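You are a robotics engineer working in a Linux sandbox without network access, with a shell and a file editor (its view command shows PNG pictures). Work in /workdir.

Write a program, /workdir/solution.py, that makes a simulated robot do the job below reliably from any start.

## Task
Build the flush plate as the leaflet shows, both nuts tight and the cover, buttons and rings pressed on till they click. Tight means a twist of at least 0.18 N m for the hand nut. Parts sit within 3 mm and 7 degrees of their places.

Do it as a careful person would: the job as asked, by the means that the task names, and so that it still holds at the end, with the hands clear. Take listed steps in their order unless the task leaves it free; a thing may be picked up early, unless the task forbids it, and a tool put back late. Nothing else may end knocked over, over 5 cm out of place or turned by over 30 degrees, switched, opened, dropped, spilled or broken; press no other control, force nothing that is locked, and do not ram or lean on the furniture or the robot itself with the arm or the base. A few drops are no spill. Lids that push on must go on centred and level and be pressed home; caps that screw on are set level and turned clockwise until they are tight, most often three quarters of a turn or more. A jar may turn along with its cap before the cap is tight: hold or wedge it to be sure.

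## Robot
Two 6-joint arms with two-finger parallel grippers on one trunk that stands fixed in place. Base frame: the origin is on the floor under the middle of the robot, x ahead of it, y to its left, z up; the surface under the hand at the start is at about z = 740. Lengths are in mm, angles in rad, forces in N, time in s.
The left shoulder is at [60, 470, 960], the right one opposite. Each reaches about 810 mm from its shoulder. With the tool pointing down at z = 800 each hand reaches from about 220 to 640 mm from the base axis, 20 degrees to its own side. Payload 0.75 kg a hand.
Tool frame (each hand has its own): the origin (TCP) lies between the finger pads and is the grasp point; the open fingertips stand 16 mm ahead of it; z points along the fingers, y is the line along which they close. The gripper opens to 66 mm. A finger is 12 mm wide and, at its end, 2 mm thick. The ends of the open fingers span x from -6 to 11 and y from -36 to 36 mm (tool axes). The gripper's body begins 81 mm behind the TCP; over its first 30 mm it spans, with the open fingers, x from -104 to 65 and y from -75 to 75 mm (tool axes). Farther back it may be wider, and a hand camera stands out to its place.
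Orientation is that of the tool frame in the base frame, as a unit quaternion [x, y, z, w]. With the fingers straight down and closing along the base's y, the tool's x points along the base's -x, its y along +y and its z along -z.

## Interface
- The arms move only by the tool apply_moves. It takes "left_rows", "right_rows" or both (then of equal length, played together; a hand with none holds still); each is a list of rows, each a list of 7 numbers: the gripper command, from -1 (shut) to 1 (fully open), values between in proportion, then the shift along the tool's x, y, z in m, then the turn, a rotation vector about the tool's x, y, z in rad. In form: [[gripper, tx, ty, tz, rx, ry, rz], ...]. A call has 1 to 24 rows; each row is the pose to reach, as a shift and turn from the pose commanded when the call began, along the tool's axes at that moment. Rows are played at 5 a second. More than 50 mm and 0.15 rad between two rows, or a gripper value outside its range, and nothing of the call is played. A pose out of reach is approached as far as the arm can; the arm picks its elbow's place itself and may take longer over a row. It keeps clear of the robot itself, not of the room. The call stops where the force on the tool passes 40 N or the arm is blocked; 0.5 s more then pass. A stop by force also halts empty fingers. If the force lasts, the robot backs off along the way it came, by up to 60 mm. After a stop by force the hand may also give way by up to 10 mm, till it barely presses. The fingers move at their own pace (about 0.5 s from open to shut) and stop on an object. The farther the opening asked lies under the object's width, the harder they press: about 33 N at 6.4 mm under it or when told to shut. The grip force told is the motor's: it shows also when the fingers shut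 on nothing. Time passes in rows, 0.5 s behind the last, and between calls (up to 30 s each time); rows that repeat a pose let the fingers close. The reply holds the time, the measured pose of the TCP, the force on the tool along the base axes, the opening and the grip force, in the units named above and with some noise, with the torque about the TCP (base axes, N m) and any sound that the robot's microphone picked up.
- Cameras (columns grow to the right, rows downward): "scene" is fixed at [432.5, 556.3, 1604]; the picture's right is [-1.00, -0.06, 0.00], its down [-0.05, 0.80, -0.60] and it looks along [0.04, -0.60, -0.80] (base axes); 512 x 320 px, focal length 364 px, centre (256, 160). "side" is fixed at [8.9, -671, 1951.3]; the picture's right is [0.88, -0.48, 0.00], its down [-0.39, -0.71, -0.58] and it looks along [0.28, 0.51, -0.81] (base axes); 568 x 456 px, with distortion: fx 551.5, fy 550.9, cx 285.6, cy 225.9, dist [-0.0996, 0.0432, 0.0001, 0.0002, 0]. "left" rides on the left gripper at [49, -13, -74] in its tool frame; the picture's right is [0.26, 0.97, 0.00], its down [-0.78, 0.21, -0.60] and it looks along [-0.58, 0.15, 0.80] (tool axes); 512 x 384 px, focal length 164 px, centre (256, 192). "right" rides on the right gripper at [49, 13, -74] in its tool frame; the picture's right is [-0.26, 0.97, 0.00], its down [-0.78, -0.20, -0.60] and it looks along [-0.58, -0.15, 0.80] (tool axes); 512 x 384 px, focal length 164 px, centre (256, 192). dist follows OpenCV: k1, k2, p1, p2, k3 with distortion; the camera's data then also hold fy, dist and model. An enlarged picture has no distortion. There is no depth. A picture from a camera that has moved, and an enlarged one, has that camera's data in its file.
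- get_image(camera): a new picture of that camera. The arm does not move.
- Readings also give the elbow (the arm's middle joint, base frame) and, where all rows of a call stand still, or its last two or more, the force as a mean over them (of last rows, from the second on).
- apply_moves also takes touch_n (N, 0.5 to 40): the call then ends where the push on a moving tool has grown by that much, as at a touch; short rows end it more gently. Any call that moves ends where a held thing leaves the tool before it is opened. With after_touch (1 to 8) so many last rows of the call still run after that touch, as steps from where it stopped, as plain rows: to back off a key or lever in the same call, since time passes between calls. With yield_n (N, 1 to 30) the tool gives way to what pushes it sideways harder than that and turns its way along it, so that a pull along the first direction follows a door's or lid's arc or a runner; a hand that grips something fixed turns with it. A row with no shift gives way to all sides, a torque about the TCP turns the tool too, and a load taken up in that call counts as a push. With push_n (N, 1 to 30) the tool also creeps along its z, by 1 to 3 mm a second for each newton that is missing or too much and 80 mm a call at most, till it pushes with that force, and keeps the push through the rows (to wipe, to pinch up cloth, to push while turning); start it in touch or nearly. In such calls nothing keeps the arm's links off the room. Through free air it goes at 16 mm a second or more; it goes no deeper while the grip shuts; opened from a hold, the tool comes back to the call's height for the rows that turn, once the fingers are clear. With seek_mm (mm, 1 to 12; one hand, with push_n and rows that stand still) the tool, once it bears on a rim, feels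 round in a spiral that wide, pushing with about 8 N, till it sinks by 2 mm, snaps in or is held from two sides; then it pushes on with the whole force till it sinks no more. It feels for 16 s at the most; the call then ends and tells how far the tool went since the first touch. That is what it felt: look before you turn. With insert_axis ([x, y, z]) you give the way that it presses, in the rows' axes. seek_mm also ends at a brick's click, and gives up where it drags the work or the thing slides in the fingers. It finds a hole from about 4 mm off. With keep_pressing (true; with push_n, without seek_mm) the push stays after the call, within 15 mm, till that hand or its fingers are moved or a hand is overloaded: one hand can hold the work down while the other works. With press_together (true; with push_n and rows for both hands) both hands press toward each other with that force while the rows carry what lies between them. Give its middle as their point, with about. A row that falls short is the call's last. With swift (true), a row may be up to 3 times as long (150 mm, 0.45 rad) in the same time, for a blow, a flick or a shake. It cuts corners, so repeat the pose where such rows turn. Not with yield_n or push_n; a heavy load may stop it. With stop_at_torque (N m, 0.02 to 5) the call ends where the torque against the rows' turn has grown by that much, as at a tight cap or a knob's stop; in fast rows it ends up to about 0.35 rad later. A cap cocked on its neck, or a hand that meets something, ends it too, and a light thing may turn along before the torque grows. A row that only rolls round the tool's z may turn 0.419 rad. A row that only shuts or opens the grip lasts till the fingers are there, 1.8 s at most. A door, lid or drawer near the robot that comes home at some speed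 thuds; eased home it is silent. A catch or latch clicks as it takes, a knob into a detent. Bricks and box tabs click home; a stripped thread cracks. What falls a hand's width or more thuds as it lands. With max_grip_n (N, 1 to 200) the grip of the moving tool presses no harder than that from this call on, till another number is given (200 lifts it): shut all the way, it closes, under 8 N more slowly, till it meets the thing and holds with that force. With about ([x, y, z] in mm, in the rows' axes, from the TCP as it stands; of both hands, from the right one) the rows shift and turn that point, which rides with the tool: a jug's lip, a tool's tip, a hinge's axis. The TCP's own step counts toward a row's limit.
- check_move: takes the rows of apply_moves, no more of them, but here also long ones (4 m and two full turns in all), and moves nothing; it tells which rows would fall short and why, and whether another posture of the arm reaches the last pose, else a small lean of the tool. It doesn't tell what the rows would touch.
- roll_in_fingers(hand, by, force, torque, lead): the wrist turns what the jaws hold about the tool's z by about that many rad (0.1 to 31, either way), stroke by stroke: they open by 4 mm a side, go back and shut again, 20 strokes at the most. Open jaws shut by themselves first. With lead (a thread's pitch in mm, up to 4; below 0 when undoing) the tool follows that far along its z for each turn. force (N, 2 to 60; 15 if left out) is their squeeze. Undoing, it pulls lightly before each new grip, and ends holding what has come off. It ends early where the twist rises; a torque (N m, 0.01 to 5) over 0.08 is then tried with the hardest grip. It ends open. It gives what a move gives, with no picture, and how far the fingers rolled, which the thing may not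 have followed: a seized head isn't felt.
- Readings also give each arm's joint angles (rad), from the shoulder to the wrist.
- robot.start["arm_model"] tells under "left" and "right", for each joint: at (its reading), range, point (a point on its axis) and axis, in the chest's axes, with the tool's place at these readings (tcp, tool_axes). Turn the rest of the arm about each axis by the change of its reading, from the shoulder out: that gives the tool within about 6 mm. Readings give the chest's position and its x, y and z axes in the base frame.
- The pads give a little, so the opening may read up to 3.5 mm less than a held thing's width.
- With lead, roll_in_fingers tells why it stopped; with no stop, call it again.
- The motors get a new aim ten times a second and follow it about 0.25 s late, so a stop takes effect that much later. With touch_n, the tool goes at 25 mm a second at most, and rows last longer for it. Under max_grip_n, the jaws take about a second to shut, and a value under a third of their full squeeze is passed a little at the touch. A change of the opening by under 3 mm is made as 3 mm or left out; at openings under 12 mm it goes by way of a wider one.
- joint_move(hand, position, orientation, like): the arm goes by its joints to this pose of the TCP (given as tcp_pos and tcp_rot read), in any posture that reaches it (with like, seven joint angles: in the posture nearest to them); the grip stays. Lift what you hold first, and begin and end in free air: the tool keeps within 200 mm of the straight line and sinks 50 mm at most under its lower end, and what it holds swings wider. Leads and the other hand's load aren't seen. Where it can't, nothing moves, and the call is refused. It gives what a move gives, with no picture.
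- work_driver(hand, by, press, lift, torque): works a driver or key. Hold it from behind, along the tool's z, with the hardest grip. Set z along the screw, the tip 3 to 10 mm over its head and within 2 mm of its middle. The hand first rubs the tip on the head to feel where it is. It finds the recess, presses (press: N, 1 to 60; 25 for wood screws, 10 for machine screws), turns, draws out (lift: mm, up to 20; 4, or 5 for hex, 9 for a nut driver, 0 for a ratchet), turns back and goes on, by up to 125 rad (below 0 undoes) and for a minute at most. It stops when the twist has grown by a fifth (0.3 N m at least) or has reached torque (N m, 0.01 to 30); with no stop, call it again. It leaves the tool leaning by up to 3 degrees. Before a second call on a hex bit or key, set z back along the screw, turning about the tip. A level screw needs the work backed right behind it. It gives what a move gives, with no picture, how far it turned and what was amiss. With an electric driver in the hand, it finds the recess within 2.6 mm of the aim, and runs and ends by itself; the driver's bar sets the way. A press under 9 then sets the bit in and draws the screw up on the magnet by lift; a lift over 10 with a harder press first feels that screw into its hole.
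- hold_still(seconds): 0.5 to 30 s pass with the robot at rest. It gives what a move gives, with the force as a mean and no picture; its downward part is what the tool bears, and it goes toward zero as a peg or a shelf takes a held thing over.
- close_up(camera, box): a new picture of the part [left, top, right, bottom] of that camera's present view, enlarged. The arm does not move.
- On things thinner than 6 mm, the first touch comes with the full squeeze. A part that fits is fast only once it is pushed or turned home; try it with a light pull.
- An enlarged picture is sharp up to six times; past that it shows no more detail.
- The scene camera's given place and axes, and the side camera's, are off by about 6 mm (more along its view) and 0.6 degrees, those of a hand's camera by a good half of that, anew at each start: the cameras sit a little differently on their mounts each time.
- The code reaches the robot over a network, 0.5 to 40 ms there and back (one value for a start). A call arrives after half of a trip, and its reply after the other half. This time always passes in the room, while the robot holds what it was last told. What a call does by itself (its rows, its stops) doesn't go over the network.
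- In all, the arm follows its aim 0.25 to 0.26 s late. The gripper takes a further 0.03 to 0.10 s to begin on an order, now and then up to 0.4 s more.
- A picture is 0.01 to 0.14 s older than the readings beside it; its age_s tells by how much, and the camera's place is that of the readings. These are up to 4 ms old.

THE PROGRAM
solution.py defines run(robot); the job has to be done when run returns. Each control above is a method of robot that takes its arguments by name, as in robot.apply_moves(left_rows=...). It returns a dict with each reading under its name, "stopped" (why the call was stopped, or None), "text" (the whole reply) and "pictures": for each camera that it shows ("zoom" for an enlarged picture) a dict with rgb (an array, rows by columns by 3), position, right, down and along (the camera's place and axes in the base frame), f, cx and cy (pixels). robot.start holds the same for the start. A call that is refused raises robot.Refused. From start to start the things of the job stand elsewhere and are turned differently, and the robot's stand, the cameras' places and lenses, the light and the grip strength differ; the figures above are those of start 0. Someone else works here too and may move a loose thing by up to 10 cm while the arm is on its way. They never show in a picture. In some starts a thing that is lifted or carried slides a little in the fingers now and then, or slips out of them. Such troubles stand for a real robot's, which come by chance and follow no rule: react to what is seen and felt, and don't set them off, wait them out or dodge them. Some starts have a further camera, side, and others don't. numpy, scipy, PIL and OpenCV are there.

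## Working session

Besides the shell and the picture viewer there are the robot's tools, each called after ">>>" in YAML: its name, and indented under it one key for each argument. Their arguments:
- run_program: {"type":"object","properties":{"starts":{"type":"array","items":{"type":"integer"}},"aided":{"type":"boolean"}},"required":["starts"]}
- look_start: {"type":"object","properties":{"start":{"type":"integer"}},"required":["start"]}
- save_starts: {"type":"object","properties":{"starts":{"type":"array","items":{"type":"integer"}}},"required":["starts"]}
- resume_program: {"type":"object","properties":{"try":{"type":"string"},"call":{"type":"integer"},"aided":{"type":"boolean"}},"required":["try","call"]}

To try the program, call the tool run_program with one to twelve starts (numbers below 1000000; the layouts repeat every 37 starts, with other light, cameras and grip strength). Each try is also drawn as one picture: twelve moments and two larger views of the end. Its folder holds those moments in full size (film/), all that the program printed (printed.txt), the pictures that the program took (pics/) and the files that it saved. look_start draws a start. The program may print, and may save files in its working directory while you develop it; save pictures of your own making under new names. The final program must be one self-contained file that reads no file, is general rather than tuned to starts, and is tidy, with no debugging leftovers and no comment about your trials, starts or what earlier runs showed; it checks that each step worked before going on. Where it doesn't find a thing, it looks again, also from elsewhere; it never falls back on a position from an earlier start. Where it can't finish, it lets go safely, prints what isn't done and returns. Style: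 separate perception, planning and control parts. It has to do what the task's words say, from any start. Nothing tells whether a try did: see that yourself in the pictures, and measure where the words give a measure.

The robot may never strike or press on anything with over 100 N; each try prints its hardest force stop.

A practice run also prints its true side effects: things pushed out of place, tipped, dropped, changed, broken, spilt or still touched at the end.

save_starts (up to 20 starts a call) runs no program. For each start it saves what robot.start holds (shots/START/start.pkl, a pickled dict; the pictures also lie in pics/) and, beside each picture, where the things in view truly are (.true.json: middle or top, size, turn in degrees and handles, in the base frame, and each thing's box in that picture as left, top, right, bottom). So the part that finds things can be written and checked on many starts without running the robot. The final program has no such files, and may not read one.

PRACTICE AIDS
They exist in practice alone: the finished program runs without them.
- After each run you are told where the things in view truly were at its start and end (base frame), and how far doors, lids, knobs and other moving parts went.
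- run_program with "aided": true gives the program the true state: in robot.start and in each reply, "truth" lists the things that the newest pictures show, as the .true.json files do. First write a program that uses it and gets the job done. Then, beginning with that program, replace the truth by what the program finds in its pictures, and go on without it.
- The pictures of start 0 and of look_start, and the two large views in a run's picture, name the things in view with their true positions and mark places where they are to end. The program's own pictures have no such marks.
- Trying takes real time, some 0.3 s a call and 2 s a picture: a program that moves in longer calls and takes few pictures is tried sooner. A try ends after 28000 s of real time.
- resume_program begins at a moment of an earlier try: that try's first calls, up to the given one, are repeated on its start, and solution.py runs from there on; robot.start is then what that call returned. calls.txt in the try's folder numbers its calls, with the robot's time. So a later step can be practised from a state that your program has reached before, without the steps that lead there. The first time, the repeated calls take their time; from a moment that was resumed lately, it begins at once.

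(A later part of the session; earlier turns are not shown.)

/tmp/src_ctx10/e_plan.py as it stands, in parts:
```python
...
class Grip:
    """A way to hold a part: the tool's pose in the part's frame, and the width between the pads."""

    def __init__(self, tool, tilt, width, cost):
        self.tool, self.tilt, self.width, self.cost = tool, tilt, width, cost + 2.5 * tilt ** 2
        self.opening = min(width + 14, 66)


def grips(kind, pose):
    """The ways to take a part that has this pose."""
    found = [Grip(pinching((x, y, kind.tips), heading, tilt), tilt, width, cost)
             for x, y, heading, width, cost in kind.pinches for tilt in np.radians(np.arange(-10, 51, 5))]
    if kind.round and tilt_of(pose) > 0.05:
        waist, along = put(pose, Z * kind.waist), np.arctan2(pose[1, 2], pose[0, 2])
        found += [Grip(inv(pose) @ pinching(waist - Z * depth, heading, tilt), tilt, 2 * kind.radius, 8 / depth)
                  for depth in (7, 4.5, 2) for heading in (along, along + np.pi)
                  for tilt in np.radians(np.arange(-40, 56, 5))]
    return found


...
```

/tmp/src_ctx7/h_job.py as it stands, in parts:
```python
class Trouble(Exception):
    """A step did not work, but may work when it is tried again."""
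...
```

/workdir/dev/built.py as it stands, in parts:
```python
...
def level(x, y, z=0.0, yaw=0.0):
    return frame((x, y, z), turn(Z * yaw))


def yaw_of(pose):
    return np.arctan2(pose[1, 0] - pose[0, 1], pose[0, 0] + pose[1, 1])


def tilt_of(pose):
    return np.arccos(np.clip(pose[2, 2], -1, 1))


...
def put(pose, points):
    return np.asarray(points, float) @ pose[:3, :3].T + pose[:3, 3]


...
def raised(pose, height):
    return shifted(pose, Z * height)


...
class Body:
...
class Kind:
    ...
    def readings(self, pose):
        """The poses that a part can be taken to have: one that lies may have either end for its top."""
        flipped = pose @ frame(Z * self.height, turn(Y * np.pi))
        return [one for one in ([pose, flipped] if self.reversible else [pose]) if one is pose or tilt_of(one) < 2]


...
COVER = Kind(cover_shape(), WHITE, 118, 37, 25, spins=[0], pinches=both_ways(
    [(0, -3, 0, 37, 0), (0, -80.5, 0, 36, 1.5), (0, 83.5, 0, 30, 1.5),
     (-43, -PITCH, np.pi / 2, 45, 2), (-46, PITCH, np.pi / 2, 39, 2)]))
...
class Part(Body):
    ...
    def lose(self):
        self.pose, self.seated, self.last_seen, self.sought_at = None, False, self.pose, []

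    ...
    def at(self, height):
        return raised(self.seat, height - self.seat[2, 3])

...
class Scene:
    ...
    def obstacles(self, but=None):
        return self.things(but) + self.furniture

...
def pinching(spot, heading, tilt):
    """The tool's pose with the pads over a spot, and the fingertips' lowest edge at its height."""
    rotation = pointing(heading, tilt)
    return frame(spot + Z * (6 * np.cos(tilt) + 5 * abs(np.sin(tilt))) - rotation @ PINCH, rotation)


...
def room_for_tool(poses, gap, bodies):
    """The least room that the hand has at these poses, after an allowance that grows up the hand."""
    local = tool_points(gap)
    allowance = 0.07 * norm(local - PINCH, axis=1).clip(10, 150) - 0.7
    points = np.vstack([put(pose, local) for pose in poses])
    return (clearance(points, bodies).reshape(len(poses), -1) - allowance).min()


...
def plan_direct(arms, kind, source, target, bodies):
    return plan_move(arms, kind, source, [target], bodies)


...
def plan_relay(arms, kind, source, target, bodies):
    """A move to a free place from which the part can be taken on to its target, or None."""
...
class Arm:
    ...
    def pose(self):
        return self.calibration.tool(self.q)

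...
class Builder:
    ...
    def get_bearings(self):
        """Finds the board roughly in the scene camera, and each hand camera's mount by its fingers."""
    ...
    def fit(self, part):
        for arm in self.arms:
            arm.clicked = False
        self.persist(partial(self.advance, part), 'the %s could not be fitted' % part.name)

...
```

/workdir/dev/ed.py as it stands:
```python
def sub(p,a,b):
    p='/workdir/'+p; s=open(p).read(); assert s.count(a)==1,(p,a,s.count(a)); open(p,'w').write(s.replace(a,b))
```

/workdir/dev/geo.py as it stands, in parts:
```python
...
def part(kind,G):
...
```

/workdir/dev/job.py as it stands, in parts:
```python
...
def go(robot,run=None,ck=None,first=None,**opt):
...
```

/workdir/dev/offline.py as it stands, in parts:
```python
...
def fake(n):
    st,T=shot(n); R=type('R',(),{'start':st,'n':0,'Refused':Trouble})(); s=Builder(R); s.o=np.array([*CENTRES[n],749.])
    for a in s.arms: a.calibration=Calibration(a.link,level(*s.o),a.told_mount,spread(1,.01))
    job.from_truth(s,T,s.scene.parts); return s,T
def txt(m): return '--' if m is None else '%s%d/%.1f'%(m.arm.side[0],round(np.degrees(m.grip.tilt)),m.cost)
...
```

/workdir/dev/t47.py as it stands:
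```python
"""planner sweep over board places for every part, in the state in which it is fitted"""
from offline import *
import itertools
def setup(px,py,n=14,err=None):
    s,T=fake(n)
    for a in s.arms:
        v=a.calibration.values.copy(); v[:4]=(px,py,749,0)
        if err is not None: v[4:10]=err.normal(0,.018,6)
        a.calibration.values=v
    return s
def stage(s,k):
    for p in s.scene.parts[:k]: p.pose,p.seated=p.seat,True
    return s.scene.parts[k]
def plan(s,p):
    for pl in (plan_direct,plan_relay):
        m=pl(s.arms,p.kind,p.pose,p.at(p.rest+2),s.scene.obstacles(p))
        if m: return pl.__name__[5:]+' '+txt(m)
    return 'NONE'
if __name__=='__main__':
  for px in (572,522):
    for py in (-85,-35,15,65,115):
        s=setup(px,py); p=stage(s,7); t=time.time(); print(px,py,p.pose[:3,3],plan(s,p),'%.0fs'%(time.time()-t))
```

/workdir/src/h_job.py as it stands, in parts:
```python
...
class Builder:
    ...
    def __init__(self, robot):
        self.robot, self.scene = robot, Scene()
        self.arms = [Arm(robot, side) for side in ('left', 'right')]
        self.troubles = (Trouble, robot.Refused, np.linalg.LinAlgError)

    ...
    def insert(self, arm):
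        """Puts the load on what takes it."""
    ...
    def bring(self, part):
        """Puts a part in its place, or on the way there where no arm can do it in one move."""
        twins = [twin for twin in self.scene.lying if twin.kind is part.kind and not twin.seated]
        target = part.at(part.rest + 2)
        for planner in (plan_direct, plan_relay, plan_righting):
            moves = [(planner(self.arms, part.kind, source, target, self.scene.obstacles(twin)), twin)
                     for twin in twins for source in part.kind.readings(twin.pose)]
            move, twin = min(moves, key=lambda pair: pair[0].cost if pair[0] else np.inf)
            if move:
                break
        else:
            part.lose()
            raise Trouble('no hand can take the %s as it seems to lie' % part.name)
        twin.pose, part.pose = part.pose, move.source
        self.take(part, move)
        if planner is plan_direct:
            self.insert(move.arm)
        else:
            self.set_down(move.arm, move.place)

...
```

```bash
cd /workdir/dev; cat > t48.py <<'E'
from t47 import *
def arrange(s,spots):
    for p,xy in zip(s.scene.parts[8:],spots): p.pose=None if xy is None else level(*xy)
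for pos in ((572,65),(572,115)):
  for name,spots in (('26',[(-148,-124),(-125,-235),(28,196),(-129,-309)]),('none',[None]*4)):
    s=setup(*pos); p=stage(s,7); arrange(s,spots); bodies=s.scene.obstacles(p); tgt=p.at(12)
    m=plan_relay(s.arms,COVER,p.pose,tgt,bodies)
    if m:
        m2=plan_direct(s.arms,COVER,m.place,tgt,bodies)
        print(pos,name,txt(m),m.grip.width,m.place[:3,3],round(np.degrees(yaw_of(m.place))),txt(m2),m2.grip.width)
    else: print(pos,name,None)
s,T=fake(23); print([(t['name'],np.array(t['centre'])-s.o,t['tilt']) for t in T if 'nut' in t['name']]); print([(p.name,p.pose[:3,3]) for p in s.scene.parts])
s=setup(572,65); p=stage(s,7); bodies=s.scene.obstacles(p)
for (x,y,h,w,c) in COVER.pinches[::2]:
  for tilt in (25,30,35,40,45,50):
    row=[]
    for dx in (0,2,4):
        tool=p.pose@pinching(np.array([x+dx*np.cos(h),y+dx*np.sin(h),25]),h,np.radians(tilt))
        row.append(' '.join('%5.1f'%room_for_tool([raised(tool,k) for k in (0,12,30)],min(66,w+e),[Body(COVER.shape,p.pose)]) for e in (10,14,18,22,26)))
    print(w,tilt,' | '.join(row))
E
PYTHONPATH=$PYTHONPATH:. python t48.py
```

```text
(572, 65) 26 None
(572, 65) none r20/4.0 37 [-104. -200.    0.] 30 l35/3.6 39
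(572, 115) 26 r25/6.1 37 [ -72. -232.    0.] 45 l35/4.3 39
(572, 115) none r25/3.8 37 [-104. -200.    0.] 30 l25/2.8 39
[('hand nut', array([-122.,  221.,    8.]), 0), ('hand nut', array([-138.,  329.,    4.]), 63)]
[('cross brace', array([135., 240.,  10.])), ('far hand nut', array([-122.,  221.,    0.])), ('near hand nut', array([-138.,  329.,  -17.])), ('red push rod', array([-124.,   80.,    0.])), ('blue push rod', array([-142.,  -39.,    0.])), ('spring on the red rod', array([-89., 177.,   0.])), ('spring on the blue rod', array([-159.,   65.,    0.])), ('cover plate', array([  24., -234.,    0.])), ('large flush button', array([ -86., -181.,    0.])), ('small flush button', array([-106.,  -87.,    0.])), ('large trim ring', array([ 27., 179.,   0.])), ('small trim ring', array([ -91., -288.,    0.]))]
37 25   1.4   2.7   2.8   3.2   3.9 |   2.4   2.9   3.9   4.9   5.0 |   1.3   2.6   3.6   4.8   5.0
37 30   1.2   1.8   1.7   2.5   3.2 |   1.9   2.1   3.3   3.8   3.7 |   1.4   2.0   3.4   4.5   3.8
37 35   0.6   0.6   1.1   2.0   2.2 |   0.7   1.7   2.5   2.4   2.2 |   1.2   1.9   3.1   3.0   3.0
37 40  -0.6  -0.3   0.7   0.8   0.6 |   0.1   1.2   1.3   1.0   0.6 |   0.5   1.6   1.5   2.3   2.3
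37 45  -1.7  -0.7  -0.8  -1.0  -1.1 |  -0.2  -0.2  -0.2  -0.1  -0.2 |   0.0  -0.0   1.0   1.1   0.9
37 50  -2.1  -2.1  -2.0  -2.2  -2.5 |  -1.8  -1.9  -1.2  -1.1  -1.2 |  -1.5  -0.8  -0.9  -1.1  -1.2
36 25   1.5   2.8   2.8   3.2   3.9 |   2.4   2.9   3.9   4.9   5.1 |   1.3   2.6   3.6   4.9   5.1
36 30   1.2   1.8   1.7   2.6   3.2 |   1.9   2.2   3.3   3.9   3.7 |   1.4   2.1   3.4   4.5   3.8
36 35   0.7   0.6   1.2   2.0   2.3 |   0.7   1.7   2.5   2.4   2.3 |   1.2   1.9   3.1   3.0   3.0
36 40  -0.6  -0.2   0.7   0.8   0.7 |   0.1   1.2   1.3   1.0   0.7 |   0.6   1.6   1.5   2.3   2.3
36 45  -1.7  -0.7  -0.8  -0.9  -1.1 |  -0.2  -0.2  -0.2  -0.0  -0.1 |   0.0   0.0   1.0   1.1   1.0
36 50  -2.1  -2.1  -2.0  -2.1  -2.5 |  -1.8  -1.9  -1.1  -1.0  -1.2 |  -1.4  -0.8  -0.9  -1.0  -1.2
30 25   2.6   3.1   4.4   5.7   5.9 |   3.0   4.2   5.7   6.0   6.7 |   2.3   3.4   4.9   6.5   7.9
30 30   2.1   2.5   3.9   4.7   4.6 |   2.2   3.7   4.8   4.8   5.9 |   2.2   3.2   4.8   6.2   7.2
30 35   0.9   2.1   3.2   3.2   3.5 |   1.9   3.4   3.3   4.1   5.0 |   1.5   3.1   4.3   5.6   5.7
30 40   0.4   1.6   1.7   1.9   2.9 |   1.6   1.8   2.4   3.5   3.6 |   1.4   2.5   3.8   4.0   3.8
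30 45   0.1   0.1   0.4   1.3   1.2 |   0.2   0.7   1.8   1.9   1.8 |   0.7   2.0   2.1   2.0   2.9
30 50  -1.6  -1.1  -0.3  -0.4  -0.3 |  -1.0  -0.2  -0.1  -0.2   0.6 |   0.1   0.0   0.4   0.9   0.7
45 25   1.2   2.5   2.5   2.7   2.7 |   2.1   2.7   3.6   4.4   4.4 |   1.0   2.3   3.3   4.2   4.2
45 30   0.9   1.6   1.4   2.1   2.1 |   1.7   1.9   3.0   3.6   3.6 |   1.1   1.8   3.1   4.1   4.1
45 35   0.4   0.3   0.9   1.5   1.5 |   0.5   1.4   2.2   2.1   2.1 |   0.9   1.6   2.9   2.8   2.8
45 40  -0.9  -0.5   0.5   0.5   0.5 |  -0.2   1.0   1.1   0.9   0.9 |   0.3   1.4   1.3   1.9   1.9
45 45  -1.9  -1.0  -1.1  -1.2  -1.2 |  -0.4  -0.5  -0.4  -0.5  -0.5 |  -0.2  -0.2   0.7   0.9   0.9
45 50  -2.4  -2.4  -2.3  -2.4  -2.4 |  -2.0  -2.2  -1.4  -1.3  -1.3 |  -1.7  -1.1  -1.2  -1.3  -1.3
39 25   2.4   2.9   4.1   5.4   5.6 |   2.7   3.9   5.4   5.7   6.4 |   2.0   3.1   4.6   6.2   7.6
39 30   1.9   2.3   3.6   4.4   4.3 |   2.0   3.5   4.5   4.5   5.6 |   1.9   2.9   4.5   6.0   7.0
39 35   0.6   1.9   3.0   2.9   3.2 |   1.6   3.1   3.1   3.8   4.8 |   1.2   2.8   4.1   5.3   5.5
39 40   0.1   1.4   1.4   1.6   2.6 |   1.3   1.6   2.1   3.3   3.4 |   1.1   2.2   3.6   3.7   3.6
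39 45  -0.2  -0.2   0.1   0.8   0.8 |  -0.0   0.4   0.8   0.8   0.8 |   0.4   0.8   0.8   0.8   0.8
39 50  -8.2  -8.2  -8.2  -8.2  -8.2 |  -8.2  -8.2  -8.2  -8.2  -8.2 |  -8.0  -8.0  -8.0  -8.0  -8.0
```

```bash
cd /workdir; sed -n '/FIT cover/,/FIT large flush/p' runs/053_start86/o.txt | cut -c1-190; sed -n '/FIT cover/,/FIT large flush/p' runs/044_start41/o.txt | cut -c1-190 | tail -42
```

```text
[525] FIT cover plate cpu 75 08:51:23 clock None
[525] TAKE cover plate right tilt 35 w 45 cost 6.3 from [  23.84 -233.97    0.39] to [ 0.  0. 12.]
      locate right [-5.95  2.81  0.1  11.42 -0.84  1.44] share 0.58 n 0 tries 3
[529]   part cover plate [ -2.34  -0.37   0.32  -0.85  -1.84 -11.87] share 0.76 n 0 [  21.53 -234.35    0.71]
     truth cover plate [  22. -231.   18.] yaw -90.0 tilt 0 [ 0. 37.]
[533]     up 3 h 3.5 [-0.27 -0.97  0.    4.66 -3.78 -2.18]
[536]     low 3 h 0.3 [  1.64   0.89   0.     1.48 -15.2   -0.3 ] Fz 3.6
[540]   held [ 0.33  0.27  0.68 18.84 -3.25 16.17] share 0.76 n 0 at [  18.   -237.54   19.83] axis [1.72 7.65] gap 44.0
     believed [  18.03 -237.4    38.33]
     truth cover plate [  19. -234.   38.] yaw -91.0 tilt 1 [18. 58.]
     plate []
Trying again: the place for the cover plate is out of reach as it is held.
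[543]   held [ 0.11 -0.02  0.12  0.6   0.92  1.05] share 0.73 n 0 at [ -13.78 -256.26   40.15] axis [-2.51 11.24] gap 43.6
     believed [ -13.83 -256.05   58.64]
     truth cover plate [ -13. -253.   60.] yaw -89.0 tilt 1 [39. 80.]
     plate []
[545]     up 1 h 4.4 [ 1.35 -0.2   0.    8.76 -8.58  0.24]
[549]     low 4 h -0.1 [-0.53 -0.23  0.    4.43  6.07 -5.47] Fz 6.2
[554]   part cover plate [  3.44   0.19   0.07  -0.72  -2.55 -19.95] share 0.70 n 0 [  -3.98 -255.64   -0.23]
     truth cover plate [  -4. -253.   18.] yaw -90.0 tilt 0 [ 0. 37.]
[554] TAKE cover plate right tilt 5 w 37 cost 3.1 from [  -3.98 -255.64   -0.23] to [ -88. -176.    0.]
[557]   part cover plate [ 2.23 -0.25  0.46 -1.13 -0.56  5.75] share 0.83 n 0 [  -1.75 -255.91    0.24]
     truth cover plate [  -4. -253.   18.] yaw -90.0 tilt 0 [ 0. 37.]
[560]     up 2 h 6.3 [ 0.9  -0.51  0.    3.93 -8.17  1.  ]
[564]     low 4 h -3.0 [ 1.13  0.77  0.    1.85 -5.27 -2.93] Fz 3.4
[568]   held [ 0.29  0.15 -0.26  2.36 -0.71  0.89] share 0.84 n 0 at [  -4.69 -258.31   20.4 ] axis [3.55 8.87] gap 33.2
     believed [  -4.63 -258.14   38.9 ]
     truth cover plate [  -7. -255.   39.] yaw -90.0 tilt 1 [19. 58.]
     plate []
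[571]   held [ 0.1   0.07 -0.12  1.09 -2.11 -0.24] share 0.88 n 0 at [ -90.68 -176.96   44.54] axis [ 2.17 10.82] gap 33.2
     believed [ -90.64 -176.76   63.04]
     truth cover plate [ -92. -175.   62.] yaw -30.0 tilt 1 [43. 82.]
     plate [array([-2.,  3., 20.])]
[574]     up 2 h 4.6 [ 0.15 -1.44  0.    6.11 -6.04 -5.96]
[578]     low 4 h 1.0 [-1.02 -1.93  0.    0.52 -1.55  0.97] Fz 5.0
[583]   part cover plate [ 0.02 -0.33  0.45 -0.1  -0.01 -1.19] share 0.87 n 0 [ -87.05 -174.4     0.45]
     truth cover plate [ -89. -173.   18.] yaw -30.0 tilt 0 [ 0. 37.]
[583] TAKE cover plate left tilt 0 w 30 cost 2.4 from [ -87.05 -174.4     0.45] to [ 0.  0. 12.]
[588]   part cover plate [ 0.62  0.24 -1.91 -0.79 -2.4   0.29] share 0.76 n 0 [ -86.39 -174.17   -1.46]
     truth cover plate [ -89. -173.   18.] yaw -30.0 tilt 0 [ 0. 37.]
[592]     up 3 h 3.0 [-0.59 -0.63  0.   -7.84 -4.46 -2.03]
[596]     low 4 h -0.1 [-0.04  0.95  0.   -7.04 -5.89  1.39] Fz 2.5
[600]   held [ 0.15 -0.07  0.52  3.43 -3.29  1.61] share 0.87 n 0 at [ -88.34 -172.1    18.52] axis [ -0.57 -11.11] gap 28.4
     believed [ -88.35 -172.31   37.02]
     truth cover plate [ -91. -171.   39.] yaw -30.0 tilt 1 [19. 58.]
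     plate [array([-2.,  3., 20.])]
      locate right [-0.86  2.18  0.6   1.76 -4.57 -5.11] share 0.58 n 0 tries 1
      watch [-0.74 -1.05 -0.25  0.08  6.79 -2.  ] share 0.72 n 0 sd [0.15 0.17 0.18 1.13 0.97 1.05]
[605]   held [-0.11 -0.09  0.05 -0.89 -1.99 -0.83] share 0.78 n 0 at [-2.73  1.17 66.56] axis [ 6.84 -5.5 ] gap 28.4
     believed [-2.6   1.06 85.06]
     truth cover plate [-5.  5. 85.] yaw -90.0 tilt 1 [ 65. 104.]
     plate [array([-2.,  3., 20.])]
[607]     up 1 h 9.0 [-1.18 -0.1   0.   -6.88 -3.12 -0.6 ]
      locate right [ 0.11  0.18 -0.01 -0.09  0.53 -0.74] share 0.61 n 0 tries 1
      watch [-0.22 -0.44  1.24 -1.13 -0.16 -0.21] share 0.79 n 0 sd [0.12 0.13 0.14 0.86 0.87 0.82]
[610]   held [-0.01 -0.01  0.12  0.19  0.26  0.23] share 0.78 n 0 at [ 3.36 -1.12 50.64] axis [-10.81   1.02] gap 28.4
     believed [ 3.16 -1.1  69.14]
     truth cover plate [ 1.  3. 69.] yaw -90.0 tilt 1 [50. 88.]
     plate [array([-2.,  3., 20.])]
[613]     up 3 h 2.4 [ 0.11  0.37  0.   -6.04 -4.33 -0.67]
[620]     low 7 h 0.6 [0.47 0.26 0.   2.32 2.11 2.38] Fz 5.2
      watch [-0.17  0.21  0.35  0.24  1.97  0.99] share 0.83 n 0 sd [0.1  0.1  0.13 0.79 0.91 0.66]
[624]   held [ 0.01 -0.02 -0.11  0.6  -0.93  0.19] share 0.78 n 0 at [-0.48 -0.19 11.02] axis [0.5  1.52] gap 28.4
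     believed [-0.47 -0.16 29.52]
     truth cover plate [-2.  3. 29.] yaw -90.0 tilt 0 [10. 47.]
     plate [array([-3.,  3., 20.])]
[628]   part cover plate [ 0.37  0.37 -0.24 -0.03  2.81  2.13] share 0.79 n 0 [-0.16  0.18 10.79]
     truth cover plate [-2.  3. 29.] yaw -90.0 tilt 0 [10. 47.]
[628] PRESS cover plate
      locate left [ 0.3   0.13  2.32 -1.01  4.93  7.24] share 0.51 n 0 tries 3
[634]     up 1 h 2.3 [ -0.13  -0.96   0.   -10.03  -7.63   0.53]
   HEARD 'snap'
[644]   part cover plate [  0.88   0.02  -2.92   4.16 -14.05   2.25] share 0.85 n 0 [0.98 0.28 7.88]
     truth cover plate [-3.  3. 28.] yaw -90.0 tilt 0 [ 9. 46.]
[644] FIT large flush button cpu 97 08:53:32 clock None
    search COVER  4.3s 0.72 [  20 -234    1] t0 | 0.55 [  20 -234    1] t0
[556] CLOSER [  25.86 -235.05   20.  ] 153
    search COVER  0.7s 0.74 [  20 -234    1] t0 | 0.52 [  20 -234    2] t0
    search COVER toppled 0.0s 
[566] TAKE cover plate right tilt 30 w 36 cost 3.2 from [  20.06 -233.83    1.56] to [ 0.  0. 12.]
      locate right [-1.86  2.81  0.66  3.18 -1.36  8.85] share 0.92 n 132 tries 1
[569]   part cover plate [ 0.89 -0.49  0.21  1.28 -0.74  6.61] share 0.77 n 263 [  20.96 -234.3     1.78]
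     truth cover plate [  28. -239.   18.] yaw -90.0 tilt 0 [ 0. 37.]
[571]     up 1 h 4.1 [ 0.32  0.18  0.    1.33 -6.65  4.71]
[575]     low 4 h -2.1 [ 2.04 -0.35  0.    6.08 -8.79 -7.24] Fz 3.4
[579]   held [  0.71  -0.19  -0.05 -21.02  -5.76 -50.53] share 0.70 n 156 at [  13.39 -236.76   22.61] axis [-1.79 14.84] gap 35.3
     believed [  13.35 -236.49   41.11]
     truth cover plate [  22. -241.   40.] yaw -86.0 tilt 1 [20. 61.]
     plate []
      locate left [ 0.63 -0.1   1.59  4.9  -7.82  3.11] share 0.71 n 780 tries 1
      watch [-0.4   2.87 -0.2  -3.59  7.06 -4.44] share 0.72 n 411 sd [0.16 0.12 0.13 0.89 1.45 0.98]
[584]   held [ 0.03 -0.04  0.05 -0.94 -2.16 -5.2 ] share 0.69 n 162 at [ 0.45 -2.74 64.87] axis [ 1.5 17.9] gap 35.3
     believed [ 0.47 -2.41 83.37]
     truth cover plate [ 7. -8. 83.] yaw -89.0 tilt 1 [ 63. 103.]
     plate [array([ 7., -5., 20.])]
[586]     up 1 h 0.1 [ 1.17  0.87  0.   15.58 -7.55  0.1 ]
      watch [-0.42  0.74  0.18  3.03 -1.18  1.87] share 0.72 n 544 sd [0.13 0.11 0.16 0.94 0.86 0.88]
[589]   held [ 0.06  0.04 -0.02  1.46 -1.11  1.28] share 0.73 n 162 at [-1.05 -0.07 41.05] axis [ 4.71 14.82] gap 35.3
     believed [-0.96  0.2  59.54]
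     truth cover plate [ 6. -6. 60.] yaw -90.0 tilt 1 [39. 80.]
     plate [array([ 7., -5., 20.])]
[594]     up 5 h 2.3 [ 0.79  2.41  0.    1.27 -6.76  5.71]
[600]     low 6 h 0.5 [-0.06 -0.16  0.   -2.64 -2.61  0.36] Fz 4.5
      watch [-0.52  0.04  0.17  1.25 -1.4   1.15] share 0.77 n 571 sd [0.1  0.09 0.15 0.89 0.84 0.73]
[604]   held [ 0.    0.06 -0.11  1.83 -2.22  0.27] share 0.78 n 161 at [-0.08  0.49 10.52] axis [-2.98 -0.71] gap 35.3
     believed [-0.13  0.48 29.02]
     truth cover plate [ 7. -5. 29.] yaw -90.0 tilt 0 [10. 47.]
     plate [array([ 6., -6., 20.])]
[608]   part cover plate [-0.15 -0.22 -0.17 -2.44  1.6  -0.74] share 0.78 n 255 [-0.26  0.23 10.35]
     truth cover plate [ 7. -5. 29.] yaw -90.0 tilt 0 [10. 47.]
[608] PRESS cover plate
      locate left [-1.02 -1.1   1.23  6.92  5.98  8.55] share 0.54 n 359 tries 3
[616]     up 2 h 2.7 [  0.06  -0.6    0.    -8.43 -11.2   -2.35]
   HEARD 'snap'
[626]   part cover plate [ 0.19 -0.18 -0.82  2.24 -4.43 -5.02] share 0.76 n 312 [0.01 0.09 9.52]
     truth cover plate [ 6. -5. 28.] yaw -90.0 tilt 0 [ 9. 46.]
[626] FIT large flush button cpu 89 07:03:55 clock None
```

```bash
cd /workdir; cp -r src /tmp/src_ctx12; cat dev/ed.py; cat dev/stub.py; python - <<'E'
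import sys; sys.path.insert(0,'dev')
from ed import sub
sub('src/e_plan.py','''    def __init__(self, tool, tilt, width, cost):
        self.tool, self.tilt, self.width, self.cost = tool, tilt, width, cost + 2.5 * tilt ** 2
        self.opening = min(width + 14, 66)
''','''    def __init__(self, tool, tilt, width, cost, spare=14):
        self.tool, self.tilt, self.width, self.cost = tool, tilt, width, cost + 2.5 * tilt ** 2
        self.opening = min(width + spare, 66)
''')
sub('src/e_plan.py','''    if kind.round and tilt_of(pose) > 0.05:
        waist''','''    if kind is COVER:  # a finger that leans far fits into a hole only farther on and farther from its rim
        found += [Grip(pinching(put(level(x, y, kind.tips, heading), 4 * X), heading, tilt), tilt, width, cost, 22)
                  for x, y, heading, width, cost in kind.pinches for tilt in np.radians((35, 40, 45))]
    elif kind.round and tilt_of(pose) > 0.05:
        waist''')
sub('src/h_job.py','''        """Puts a part in its place, or on the way there where no arm can do it in one move."""
        twins = [twin for twin in self.scene.lying if twin.kind is part.kind and not twin.seated]
        target = part.at(part.rest + 2)
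        for planner in (plan_direct, plan_relay, plan_righting):
            moves = [(planner(self.arms, part.kind, source, target, self.scene.obstacles(twin)), twin)
                     for twin in twins for source in part.kind.readings(twin.pose)]
            move, twin = min(moves, key=lambda pair: pair[0].cost if pair[0] else np.inf)
            if move:
                break
        else:
            part.lose()
            raise Trouble('no hand can take the %s as it seems to lie' % part.name)
''','''        """Puts a part in its place, or on the way there where no arm can well do it in one move."""
        twins = [twin for twin in self.scene.lying if twin.kind is part.kind and not twin.seated]
        target, plans = part.at(part.rest + 2), []
        for planner, fair_cost in ((plan_direct, 4), (plan_relay, np.inf), (plan_righting, np.inf)):
            plans += [(move, twin, planner) for twin in twins for source in part.kind.readings(twin.pose)
                      if (move := planner(self.arms, part.kind, source, target, self.scene.obstacles(twin)))]
            if any(plan[0].cost < fair_cost for plan in plans):
                break
        else:
            part.lose()
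            raise Trouble('no hand can take the %s as it seems to lie' % part.name)
        move, twin, planner = min(plans, key=lambda plan: plan[0].cost)
''')
E
python dev/build.py; cd dev; cat > t48.py <<'E'
from t47 import *
def arrange(s,spots):
    for p,xy in zip(s.scene.parts[8:],spots): p.pose=None if xy is None else level(*xy)
rng=np.random.default_rng(0)
for pos in ((572,65),(572,15),(522,65),(522,115),(472,115),(572,115)):
  out=[]
  for k in range(10):
    s=setup(*pos,14,rng); p=stage(s,7); arrange(s,[(-148,-124),(-125,-235),(28,196),(-129,-309)]); bodies=s.scene.obstacles(p); tgt=p.at(12)
    m=plan_direct(s.arms,COVER,p.pose,tgt,bodies); out.append(txt(m)+(' w%d/%d'%(m.grip.width,m.grip.opening) if m else ''))
  print(pos,' | '.join(out))
E
PYTHONPATH=$PYTHONPATH:. python t48.py
```

```text
def sub(p,a,b):
    p='/workdir/'+p; s=open(p).read(); assert s.count(a)==1,(p,a,s.count(a)); open(p,'w').write(s.replace(a,b))
import sys,os; sys.path.insert(0,'/workdir/dev')
from job import *
def run(robot):
    n=int(os.getcwd().split('start')[-1])
    drops={}.get(n,{})
    go(robot,drops=drops)
(572, 65) r40/4.7 w36/58 | r40/4.7 w36/58 | r40/5.3 w45/66 | r40/4.7 w36/58 | r40/4.7 w36/58 | r40/4.7 w36/58 | r40/4.7 w36/58 | r40/4.7 w36/58 | r45/5.4 w36/58 | r45/5.4 w36/58
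(572, 15) r30/3.0 w36/50 | r30/3.0 w36/50 | r30/3.0 w36/50 | r30/3.0 w36/50 | r30/3.0 w36/50 | r30/3.0 w36/50 | r30/3.0 w36/50 | r30/3.0 w36/50 | r30/3.0 w36/50 | r30/3.0 w36/50
(522, 65) r30/3.2 w36/50 | r30/3.3 w36/50 | r30/3.2 w36/50 | r30/3.3 w36/50 | r30/3.2 w36/50 | r30/3.3 w36/50 | r30/3.2 w36/50 | r30/3.3 w36/50 | r30/3.2 w36/50 | r30/3.2 w36/50
(522, 115) r40/5.1 w45/66 | r40/5.1 w45/66 | r40/5.1 w45/66 | r40/5.1 w45/66 | r40/5.1 w45/66 | r40/5.1 w45/66 | r40/5.1 w45/66 | r40/5.1 w45/66 | r40/5.1 w45/66 | r40/5.1 w45/66
(472, 115) r30/3.8 w45/59 | r30/3.8 w45/59 | r30/3.8 w45/59 | r30/3.8 w45/59 | r30/3.8 w45/59 | r30/3.8 w45/59 | r30/3.8 w45/59 | r30/3.8 w45/59 | r30/3.8 w45/59 | r30/3.8 w45/59
(572, 115) -- | -- | -- | -- | -- | -- | -- | -- | -- | --
```

```bash
cd /workdir; cat > solution.py <<'E'
import sys,os; sys.path.insert(0,'/workdir/dev')
from job import *
def first(s):
    s.get_bearings(); s.fit(s.scene.parts[7]); print('is built (cover only)'); raise KeyboardInterrupt
def run(robot):
    go(robot,first=first)
E
```

```text
(no output)
```

>>> run_program:
  starts: [26,63,100,137,174,211]
  aided: true

```text
start 26: the program ran to its end; ended at 116 s after 109 calls; force stops 0; side effects: none; picture: runs/055_start26/film.png
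truly, at the start (base frame, mm): cross brace middle [707.0, 305.0, 764.0], turned -90.0 degrees; red push rod middle [462.0, 41.0, 766.0], turned -118.0 degrees; return spring middle [448.0, 105.0, 756.0], turned 100.0 degrees; blue push rod middle [519.0, 234.0, 766.0], turned 66.0 degrees; return spring middle [499.0, 378.0, 756.0], turned 17.0 degrees; hand nut middle [475.0, 253.0, 757.0], turned -144.0 degrees; large flush button middle [424.0, -59.0, 761.0], turned 139.0 degrees; hand nut middle [591.0, 372.0, 757.0], turned 126.0 degrees; small flush button middle [447.0, -170.0, 761.0], turned 134.0 degrees; cover plate middle [596.0, -169.0, 767.0], turned -90.0 degrees; large trim ring middle [600.0, 261.0, 754.0], turned -115.0 degrees; small trim ring middle [443.0, -244.0, 754.0], turned -66.0 degrees; back plate middle [572.0, 65.0, 769.0], turned -90.0 degrees; flush plate board middle [602.0, 55.0, 749.0], turned -90.0 degrees; guest soap middle [485.0, -330.0, 751.0], turned -90.0 degrees; flush plate leaflet middle [734.0, -5.0, 897.0], turned -90.0 degrees
truly, at the end (base frame, mm): cross brace middle [707.0, 305.0, 764.0], turned -90.0 degrees; red push rod middle [462.0, 41.0, 766.0], turned -118.0 degrees; return spring middle [448.0, 105.0, 756.0], turned 100.0 degrees; blue push rod middle [519.0, 234.0, 766.0], turned 66.0 degrees; return spring middle [499.0, 378.0, 756.0], turned 17.0 degrees; hand nut middle [475.0, 253.0, 757.0], turned -145.0 degrees; hand nut middle [591.0, 372.0, 757.0], turned 126.0 degrees; small flush button middle [447.0, -170.0, 761.0], turned 134.0 degrees; cover plate middle [572.0, 65.0, 777.0], turned -90.0 degrees; large trim ring middle [600.0, 261.0, 754.0], turned -115.0 degrees; small trim ring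 middle [443.0, -244.0, 754.0], turned -66.0 degrees; back plate middle [572.0, 65.0, 769.0], turned -90.0 degrees; flush plate board middle [602.0, 55.0, 749.0], turned -90.0 degrees; flush plate leaflet middle [733.0, -5.0, 897.0], turned -90.0 degrees; guest soap middle [485.0, -330.0, 751.0], turned -90.0 degrees; green guest tray left front ear middle [472.0, -458.0, 741.0], turned to -0.0 degrees (shut 90.0, open 0.0)
truly, parts that move: green guest tray left inner wall turns from 90 (shut) to 0 (open) degrees: -0 at the start, -0 to -0 on the way, -0 at the end; green guest tray left front ear turns from 90 (shut) to 0 (open) degrees: -0 at the start, -0 to -0 on the way, -0 at the end
is built (cover only);  calls 109 MB 605

start 63: the program ran to its end; ended at 120 s after 107 calls; force stops 0; side effects: none; picture: runs/055_start63/film.png
truly, at the start (base frame, mm): cross brace middle [707.0, 305.0, 764.0], turned -90.0 degrees; red push rod middle [462.0, 41.0, 766.0], turned -118.0 degrees; return spring middle [448.0, 105.0, 756.0], turned 100.0 degrees; blue push rod middle [519.0, 234.0, 766.0], turned 66.0 degrees; return spring middle [499.0, 378.0, 756.0], turned 17.0 degrees; hand nut middle [475.0, 253.0, 757.0], turned -145.0 degrees; large flush button middle [424.0, -59.0, 761.0], turned 139.0 degrees; hand nut middle [591.0, 372.0, 757.0], turned 126.0 degrees; small flush button middle [447.0, -170.0, 761.0], turned 134.0 degrees; cover plate middle [596.0, -169.0, 767.0], turned -90.0 degrees; large trim ring middle [600.0, 261.0, 754.0], turned -115.0 degrees; small trim ring middle [443.0, -244.0, 754.0], turned -66.0 degrees; back plate middle [572.0, 65.0, 769.0], turned -90.0 degrees; flush plate board middle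 [602.0, 55.0, 749.0], turned -90.0 degrees
truly, at the end (base frame, mm): cross brace middle [707.0, 305.0, 764.0], turned -90.0 degrees; red push rod middle [462.0, 41.0, 766.0], turned -118.0 degrees; return spring middle [448.0, 105.0, 756.0], turned 100.0 degrees; blue push rod middle [519.0, 234.0, 766.0], turned 66.0 degrees; return spring middle [499.0, 378.0, 756.0], turned 17.0 degrees; hand nut middle [475.0, 253.0, 757.0], turned -145.0 degrees; large flush button middle [424.0, -59.0, 761.0], turned 139.0 degrees; hand nut middle [591.0, 372.0, 757.0], turned 126.0 degrees; small flush button middle [447.0, -170.0, 761.0], turned 134.0 degrees; cover plate middle [573.0, 65.0, 777.0], turned -90.0 degrees; large trim ring middle [600.0, 261.0, 754.0], turned -115.0 degrees; small trim ring middle [443.0, -244.0, 754.0], turned -66.0 degrees; back plate middle [573.0, 65.0, 769.0], turned -90.0 degrees; flush plate board middle [602.0, 55.0, 749.0], turned -90.0 degrees; flush plate leaflet middle [734.0, -5.0, 897.0], turned -90.0 degrees; guest soap middle [485.0, -330.0, 751.0], turned -90.0 degrees
truly, parts that move: green guest tray left inner wall turns from 90 (shut) to 0 (open) degrees: -0 at the start, -0 to -0 on the way, -0 at the end; green guest tray left front ear turns from 90 (shut) to 0 (open) degrees: -0 at the start, -0 to -0 on the way, -0 at the end
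is built (cover only);  calls 107 MB 611

start 100: the program ran to its end; ended at 130 s after 111 calls; force stops 0; side effects: none; picture: runs/055_start100/film.png
truly, at the start (base frame, mm): cross brace middle [707.0, 305.0, 764.0], turned -90.0 degrees; red push rod middle [462.0, 41.0, 766.0], turned -118.0 degrees; return spring middle [448.0, 105.0, 756.0], turned 100.0 degrees; blue push rod middle [519.0, 234.0, 766.0], turned 66.0 degrees; return spring middle [499.0, 378.0, 756.0], turned 17.0 degrees; hand nut middle [475.0, 253.0, 757.0], turned -145.0 degrees; large flush button middle [424.0, -59.0, 761.0], turned 139.0 degrees; hand nut middle [591.0, 372.0, 757.0], turned 126.0 degrees; small flush button middle [447.0, -170.0, 761.0], turned 134.0 degrees; cover plate middle [596.0, -169.0, 767.0], turned -90.0 degrees; large trim ring middle [600.0, 261.0, 754.0], turned -115.0 degrees; small trim ring middle [443.0, -244.0, 754.0], turned -66.0 degrees; back plate middle [572.0, 65.0, 769.0], turned -90.0 degrees; guest soap middle [485.0, -330.0, 751.0], turned -90.0 degrees; flush plate board middle [602.0, 55.0, 749.0], turned -90.0 degrees; flush plate leaflet middle [734.0, -5.0, 897.0], turned -90.0 degrees
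truly, at the end (base frame, mm): cross brace middle [707.0, 305.0, 764.0], turned -90.0 degrees; red push rod middle [462.0, 41.0, 766.0], turned -118.0 degrees; return spring middle [448.0, 105.0, 756.0], turned 100.0 degrees; blue push rod middle [519.0, 234.0, 766.0], turned 66.0 degrees; return spring middle [499.0, 378.0, 756.0], turned 17.0 degrees; hand nut middle [475.0, 253.0, 757.0], turned -145.0 degrees; large flush button middle [424.0, -59.0, 761.0], turned 139.0 degrees; hand nut middle [591.0, 372.0, 757.0], turned 126.0 degrees; small flush button middle [447.0, -170.0, 761.0], turned 134.0 degrees; cover plate middle [572.0, 65.0, 777.0], turned -90.0 degrees; large trim ring middle [600.0, 261.0, 754.0], turned -115.0 degrees; small trim ring middle [443.0, -244.0, 754.0], turned -66.0 degrees; back plate middle [572.0, 65.0, 769.0], turned -90.0 degrees; flush plate board middle [602.0, 55.0, 749.0], turned -90.0 degrees; flush plate leaflet middle [733.0, -5.0, 897.0], turned -90.0 degrees; guest soap middle [485.0, -330.0, 751.0], turned -90.0 degrees
truly, parts that move: green guest tray left inner wall turns from 90 (shut) to 0 (open) degrees: -0 at the start, -0 to -0 on the way, -0 at the end; green guest tray left front ear turns from 90 (shut) to 0 (open) degrees: -0 at the start, -0 to -0 on the way, -0 at the end
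is built (cover only);  calls 111 MB 608

start 137: the program ran to its end; ended at 110 s after 103 calls; force stops 0; side effects: none; picture: runs/055_start137/film.png
truly, at the start (base frame, mm): cross brace middle [707.0, 305.0, 764.0], turned -90.0 degrees; red push rod middle [462.0, 41.0, 766.0], turned -118.0 degrees; return spring middle [448.0, 105.0, 756.0], turned 100.0 degrees; blue push rod middle [519.0, 234.0, 766.0], turned 66.0 degrees; return spring middle [499.0, 378.0, 756.0], turned 17.0 degrees; hand nut middle [475.0, 253.0, 757.0], turned -145.0 degrees; large flush button middle [424.0, -59.0, 761.0], turned 139.0 degrees; hand nut middle [591.0, 372.0, 757.0], turned 126.0 degrees; small flush button middle [447.0, -170.0, 761.0], turned 134.0 degrees; cover plate middle [596.0, -169.0, 767.0], turned -90.0 degrees; large trim ring middle [600.0, 261.0, 754.0], turned -115.0 degrees; small trim ring middle [443.0, -244.0, 754.0], turned -66.0 degrees; back plate middle [572.0, 65.0, 769.0], turned -90.0 degrees; flush plate board middle [602.0, 55.0, 749.0], turned -90.0 degrees; guest soap middle [485.0, -330.0, 751.0], turned -90.0 degrees
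truly, at the end (base frame, mm): cross brace middle [707.0, 305.0, 764.0], turned -90.0 degrees; red push rod middle [462.0, 41.0, 766.0], turned -118.0 degrees; return spring middle [448.0, 105.0, 756.0], turned 100.0 degrees; blue push rod middle [519.0, 234.0, 766.0], turned 66.0 degrees; return spring middle [499.0, 378.0, 756.0], turned 17.0 degrees; hand nut middle [475.0, 253.0, 757.0], turned -145.0 degrees; large flush button middle [424.0, -59.0, 761.0], turned 139.0 degrees; hand nut middle [591.0, 372.0, 757.0], turned 126.0 degrees; small flush button middle [447.0, -170.0, 761.0], turned 134.0 degrees; cover plate middle [572.0, 65.0, 777.0], turned -90.0 degrees; large trim ring middle [600.0, 261.0, 754.0], turned -115.0 degrees; small trim ring middle [443.0, -244.0, 754.0], turned -66.0 degrees; back plate middle [572.0, 65.0, 769.0], turned -90.0 degrees; flush plate board middle [602.0, 55.0, 749.0], turned -90.0 degrees; flush plate leaflet middle [734.0, -5.0, 897.0], turned -90.0 degrees; guest soap middle [485.0, -330.0, 751.0], turned -90.0 degrees
truly, parts that move: green guest tray left inner wall turns from 90 (shut) to 0 (open) degrees: -0 at the start, -0 to -0 on the way, -0 at the end; green guest tray left front ear turns from 90 (shut) to 0 (open) degrees: -0 at the start, -0 to -0 on the way, -0 at the end
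is built (cover only);  calls 103 MB 608

start 174: the program ran to its end; ended at 176 s after 143 calls; force stops 0; side effects: none; picture: runs/055_start174/film.png
truly, at the start (base frame, mm): cross brace middle [707.0, 305.0, 764.0], turned -90.0 degrees; red push rod middle [462.0, 41.0, 766.0], turned -118.0 degrees; return spring middle [448.0, 105.0, 756.0], turned 100.0 degrees; blue push rod middle [519.0, 234.0, 766.0], turned 66.0 degrees; return spring middle [499.0, 378.0, 756.0], turned 17.0 degrees; hand nut middle [475.0, 253.0, 757.0], turned -145.0 degrees; large flush button middle [424.0, -59.0, 761.0], turned 139.0 degrees; hand nut middle [591.0, 372.0, 757.0], turned 126.0 degrees; small flush button middle [447.0, -170.0, 761.0], turned 134.0 degrees; cover plate middle [596.0, -169.0, 767.0], turned -90.0 degrees; large trim ring middle [600.0, 261.0, 754.0], turned -115.0 degrees; small trim ring middle [443.0, -244.0, 754.0], turned -66.0 degrees; back plate middle [572.0, 65.0, 769.0], turned -90.0 degrees; flush plate board middle [602.0, 55.0, 749.0], turned -90.0 degrees; guest soap middle [485.0, -330.0, 751.0], turned -90.0 degrees; flush plate leaflet middle [734.0, -5.0, 897.0], turned -90.0 degrees
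truly, at the end (base frame, mm): cross brace middle [707.0, 305.0, 764.0], turned -90.0 degrees; red push rod middle [462.0, 41.0, 766.0], turned -118.0 degrees; return spring middle [448.0, 105.0, 756.0], turned 100.0 degrees; blue push rod middle [519.0, 234.0, 766.0], turned 66.0 degrees; return spring middle [499.0, 378.0, 756.0], turned 17.0 degrees; hand nut middle [475.0, 253.0, 757.0], turned -145.0 degrees; large flush button middle [424.0, -59.0, 761.0], turned 139.0 degrees; hand nut middle [591.0, 372.0, 757.0], turned 126.0 degrees; small flush button middle [447.0, -170.0, 761.0], turned 134.0 degrees; cover plate middle [572.0, 65.0, 777.0], turned -90.0 degrees; large trim ring middle [600.0, 261.0, 754.0], turned -115.0 degrees; small trim ring middle [443.0, -244.0, 754.0], turned -66.0 degrees; back plate middle [572.0, 65.0, 769.0], turned -90.0 degrees; flush plate board middle [602.0, 55.0, 749.0], turned -90.0 degrees; flush plate leaflet middle [734.0, -5.0, 897.0], turned -90.0 degrees; guest soap middle [485.0, -330.0, 751.0], turned -90.0 degrees
truly, parts that move: green guest tray left inner wall turns from 90 (shut) to 0 (open) degrees: -0 at the start, -0 to -0 on the way, -0 at the end; green guest tray left front ear turns from 90 (shut) to 0 (open) degrees: -0 at the start, -0 to -0 on the way, -0 at the end
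is built (cover only);  calls 143 MB 608

start 211: the program ran to its end; ended at 125 s after 114 calls; force stops 0; side effects: none; picture: runs/055_start211/film.png
truly, at the start (base frame, mm): cross brace middle [707.0, 305.0, 764.0], turned -90.0 degrees; red push rod middle [462.0, 41.0, 766.0], turned -118.0 degrees; return spring middle [448.0, 105.0, 756.0], turned 100.0 degrees; blue push rod middle [519.0, 234.0, 766.0], turned 66.0 degrees; return spring middle [499.0, 378.0, 756.0], turned 17.0 degrees; hand nut middle [475.0, 253.0, 757.0], turned -145.0 degrees; large flush button middle [424.0, -59.0, 761.0], turned 139.0 degrees; hand nut middle [591.0, 372.0, 757.0], turned 126.0 degrees; small flush button middle [447.0, -170.0, 761.0], turned 134.0 degrees; cover plate middle [596.0, -169.0, 767.0], turned -90.0 degrees; large trim ring middle [600.0, 261.0, 754.0], turned -115.0 degrees; small trim ring middle [443.0, -244.0, 754.0], turned -66.0 degrees; back plate middle [572.0, 65.0, 769.0], turned -90.0 degrees; flush plate board middle [602.0, 55.0, 749.0], turned -90.0 degrees; guest soap middle [485.0, -330.0, 751.0], turned -90.0 degrees; flush plate leaflet middle [734.0, -5.0, 897.0], turned -90.0 degrees
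truly, at the end (base frame, mm): cross brace middle [707.0, 305.0, 764.0], turned -90.0 degrees; red push rod middle [462.0, 41.0, 766.0], turned -118.0 degrees; return spring middle [448.0, 105.0, 756.0], turned 100.0 degrees; blue push rod middle [519.0, 234.0, 766.0], turned 66.0 degrees; return spring middle [499.0, 378.0, 756.0], turned 17.0 degrees; hand nut middle [475.0, 253.0, 757.0], turned -145.0 degrees; large flush button middle [424.0, -59.0, 761.0], turned 139.0 degrees; hand nut middle [591.0, 372.0, 757.0], turned 126.0 degrees; small flush button middle [447.0, -170.0, 761.0], turned 134.0 degrees; cover plate middle [572.0, 65.0, 777.0], turned -90.0 degrees; large trim ring middle [600.0, 261.0, 754.0], turned -115.0 degrees; small trim ring middle [443.0, -244.0, 754.0], turned -66.0 degrees; back plate middle [572.0, 65.0, 769.0], turned -90.0 degrees; flush plate board middle [602.0, 55.0, 749.0], turned -90.0 degrees; flush plate leaflet middle [734.0, -5.0, 897.0], turned -90.0 degrees; guest soap middle [485.0, -330.0, 751.0], turned -90.0 degrees
truly, parts that move: green guest tray left inner wall turns from 90 (shut) to 0 (open) degrees: -0 at the start, -0 to -0 on the way, -0 at the end; green guest tray left front ear turns from 90 (shut) to 0 (open) degrees: -0 at the start, -0 to -0 on the way, -0 at the end
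is built (cover only);  calls 114 MB 605
```

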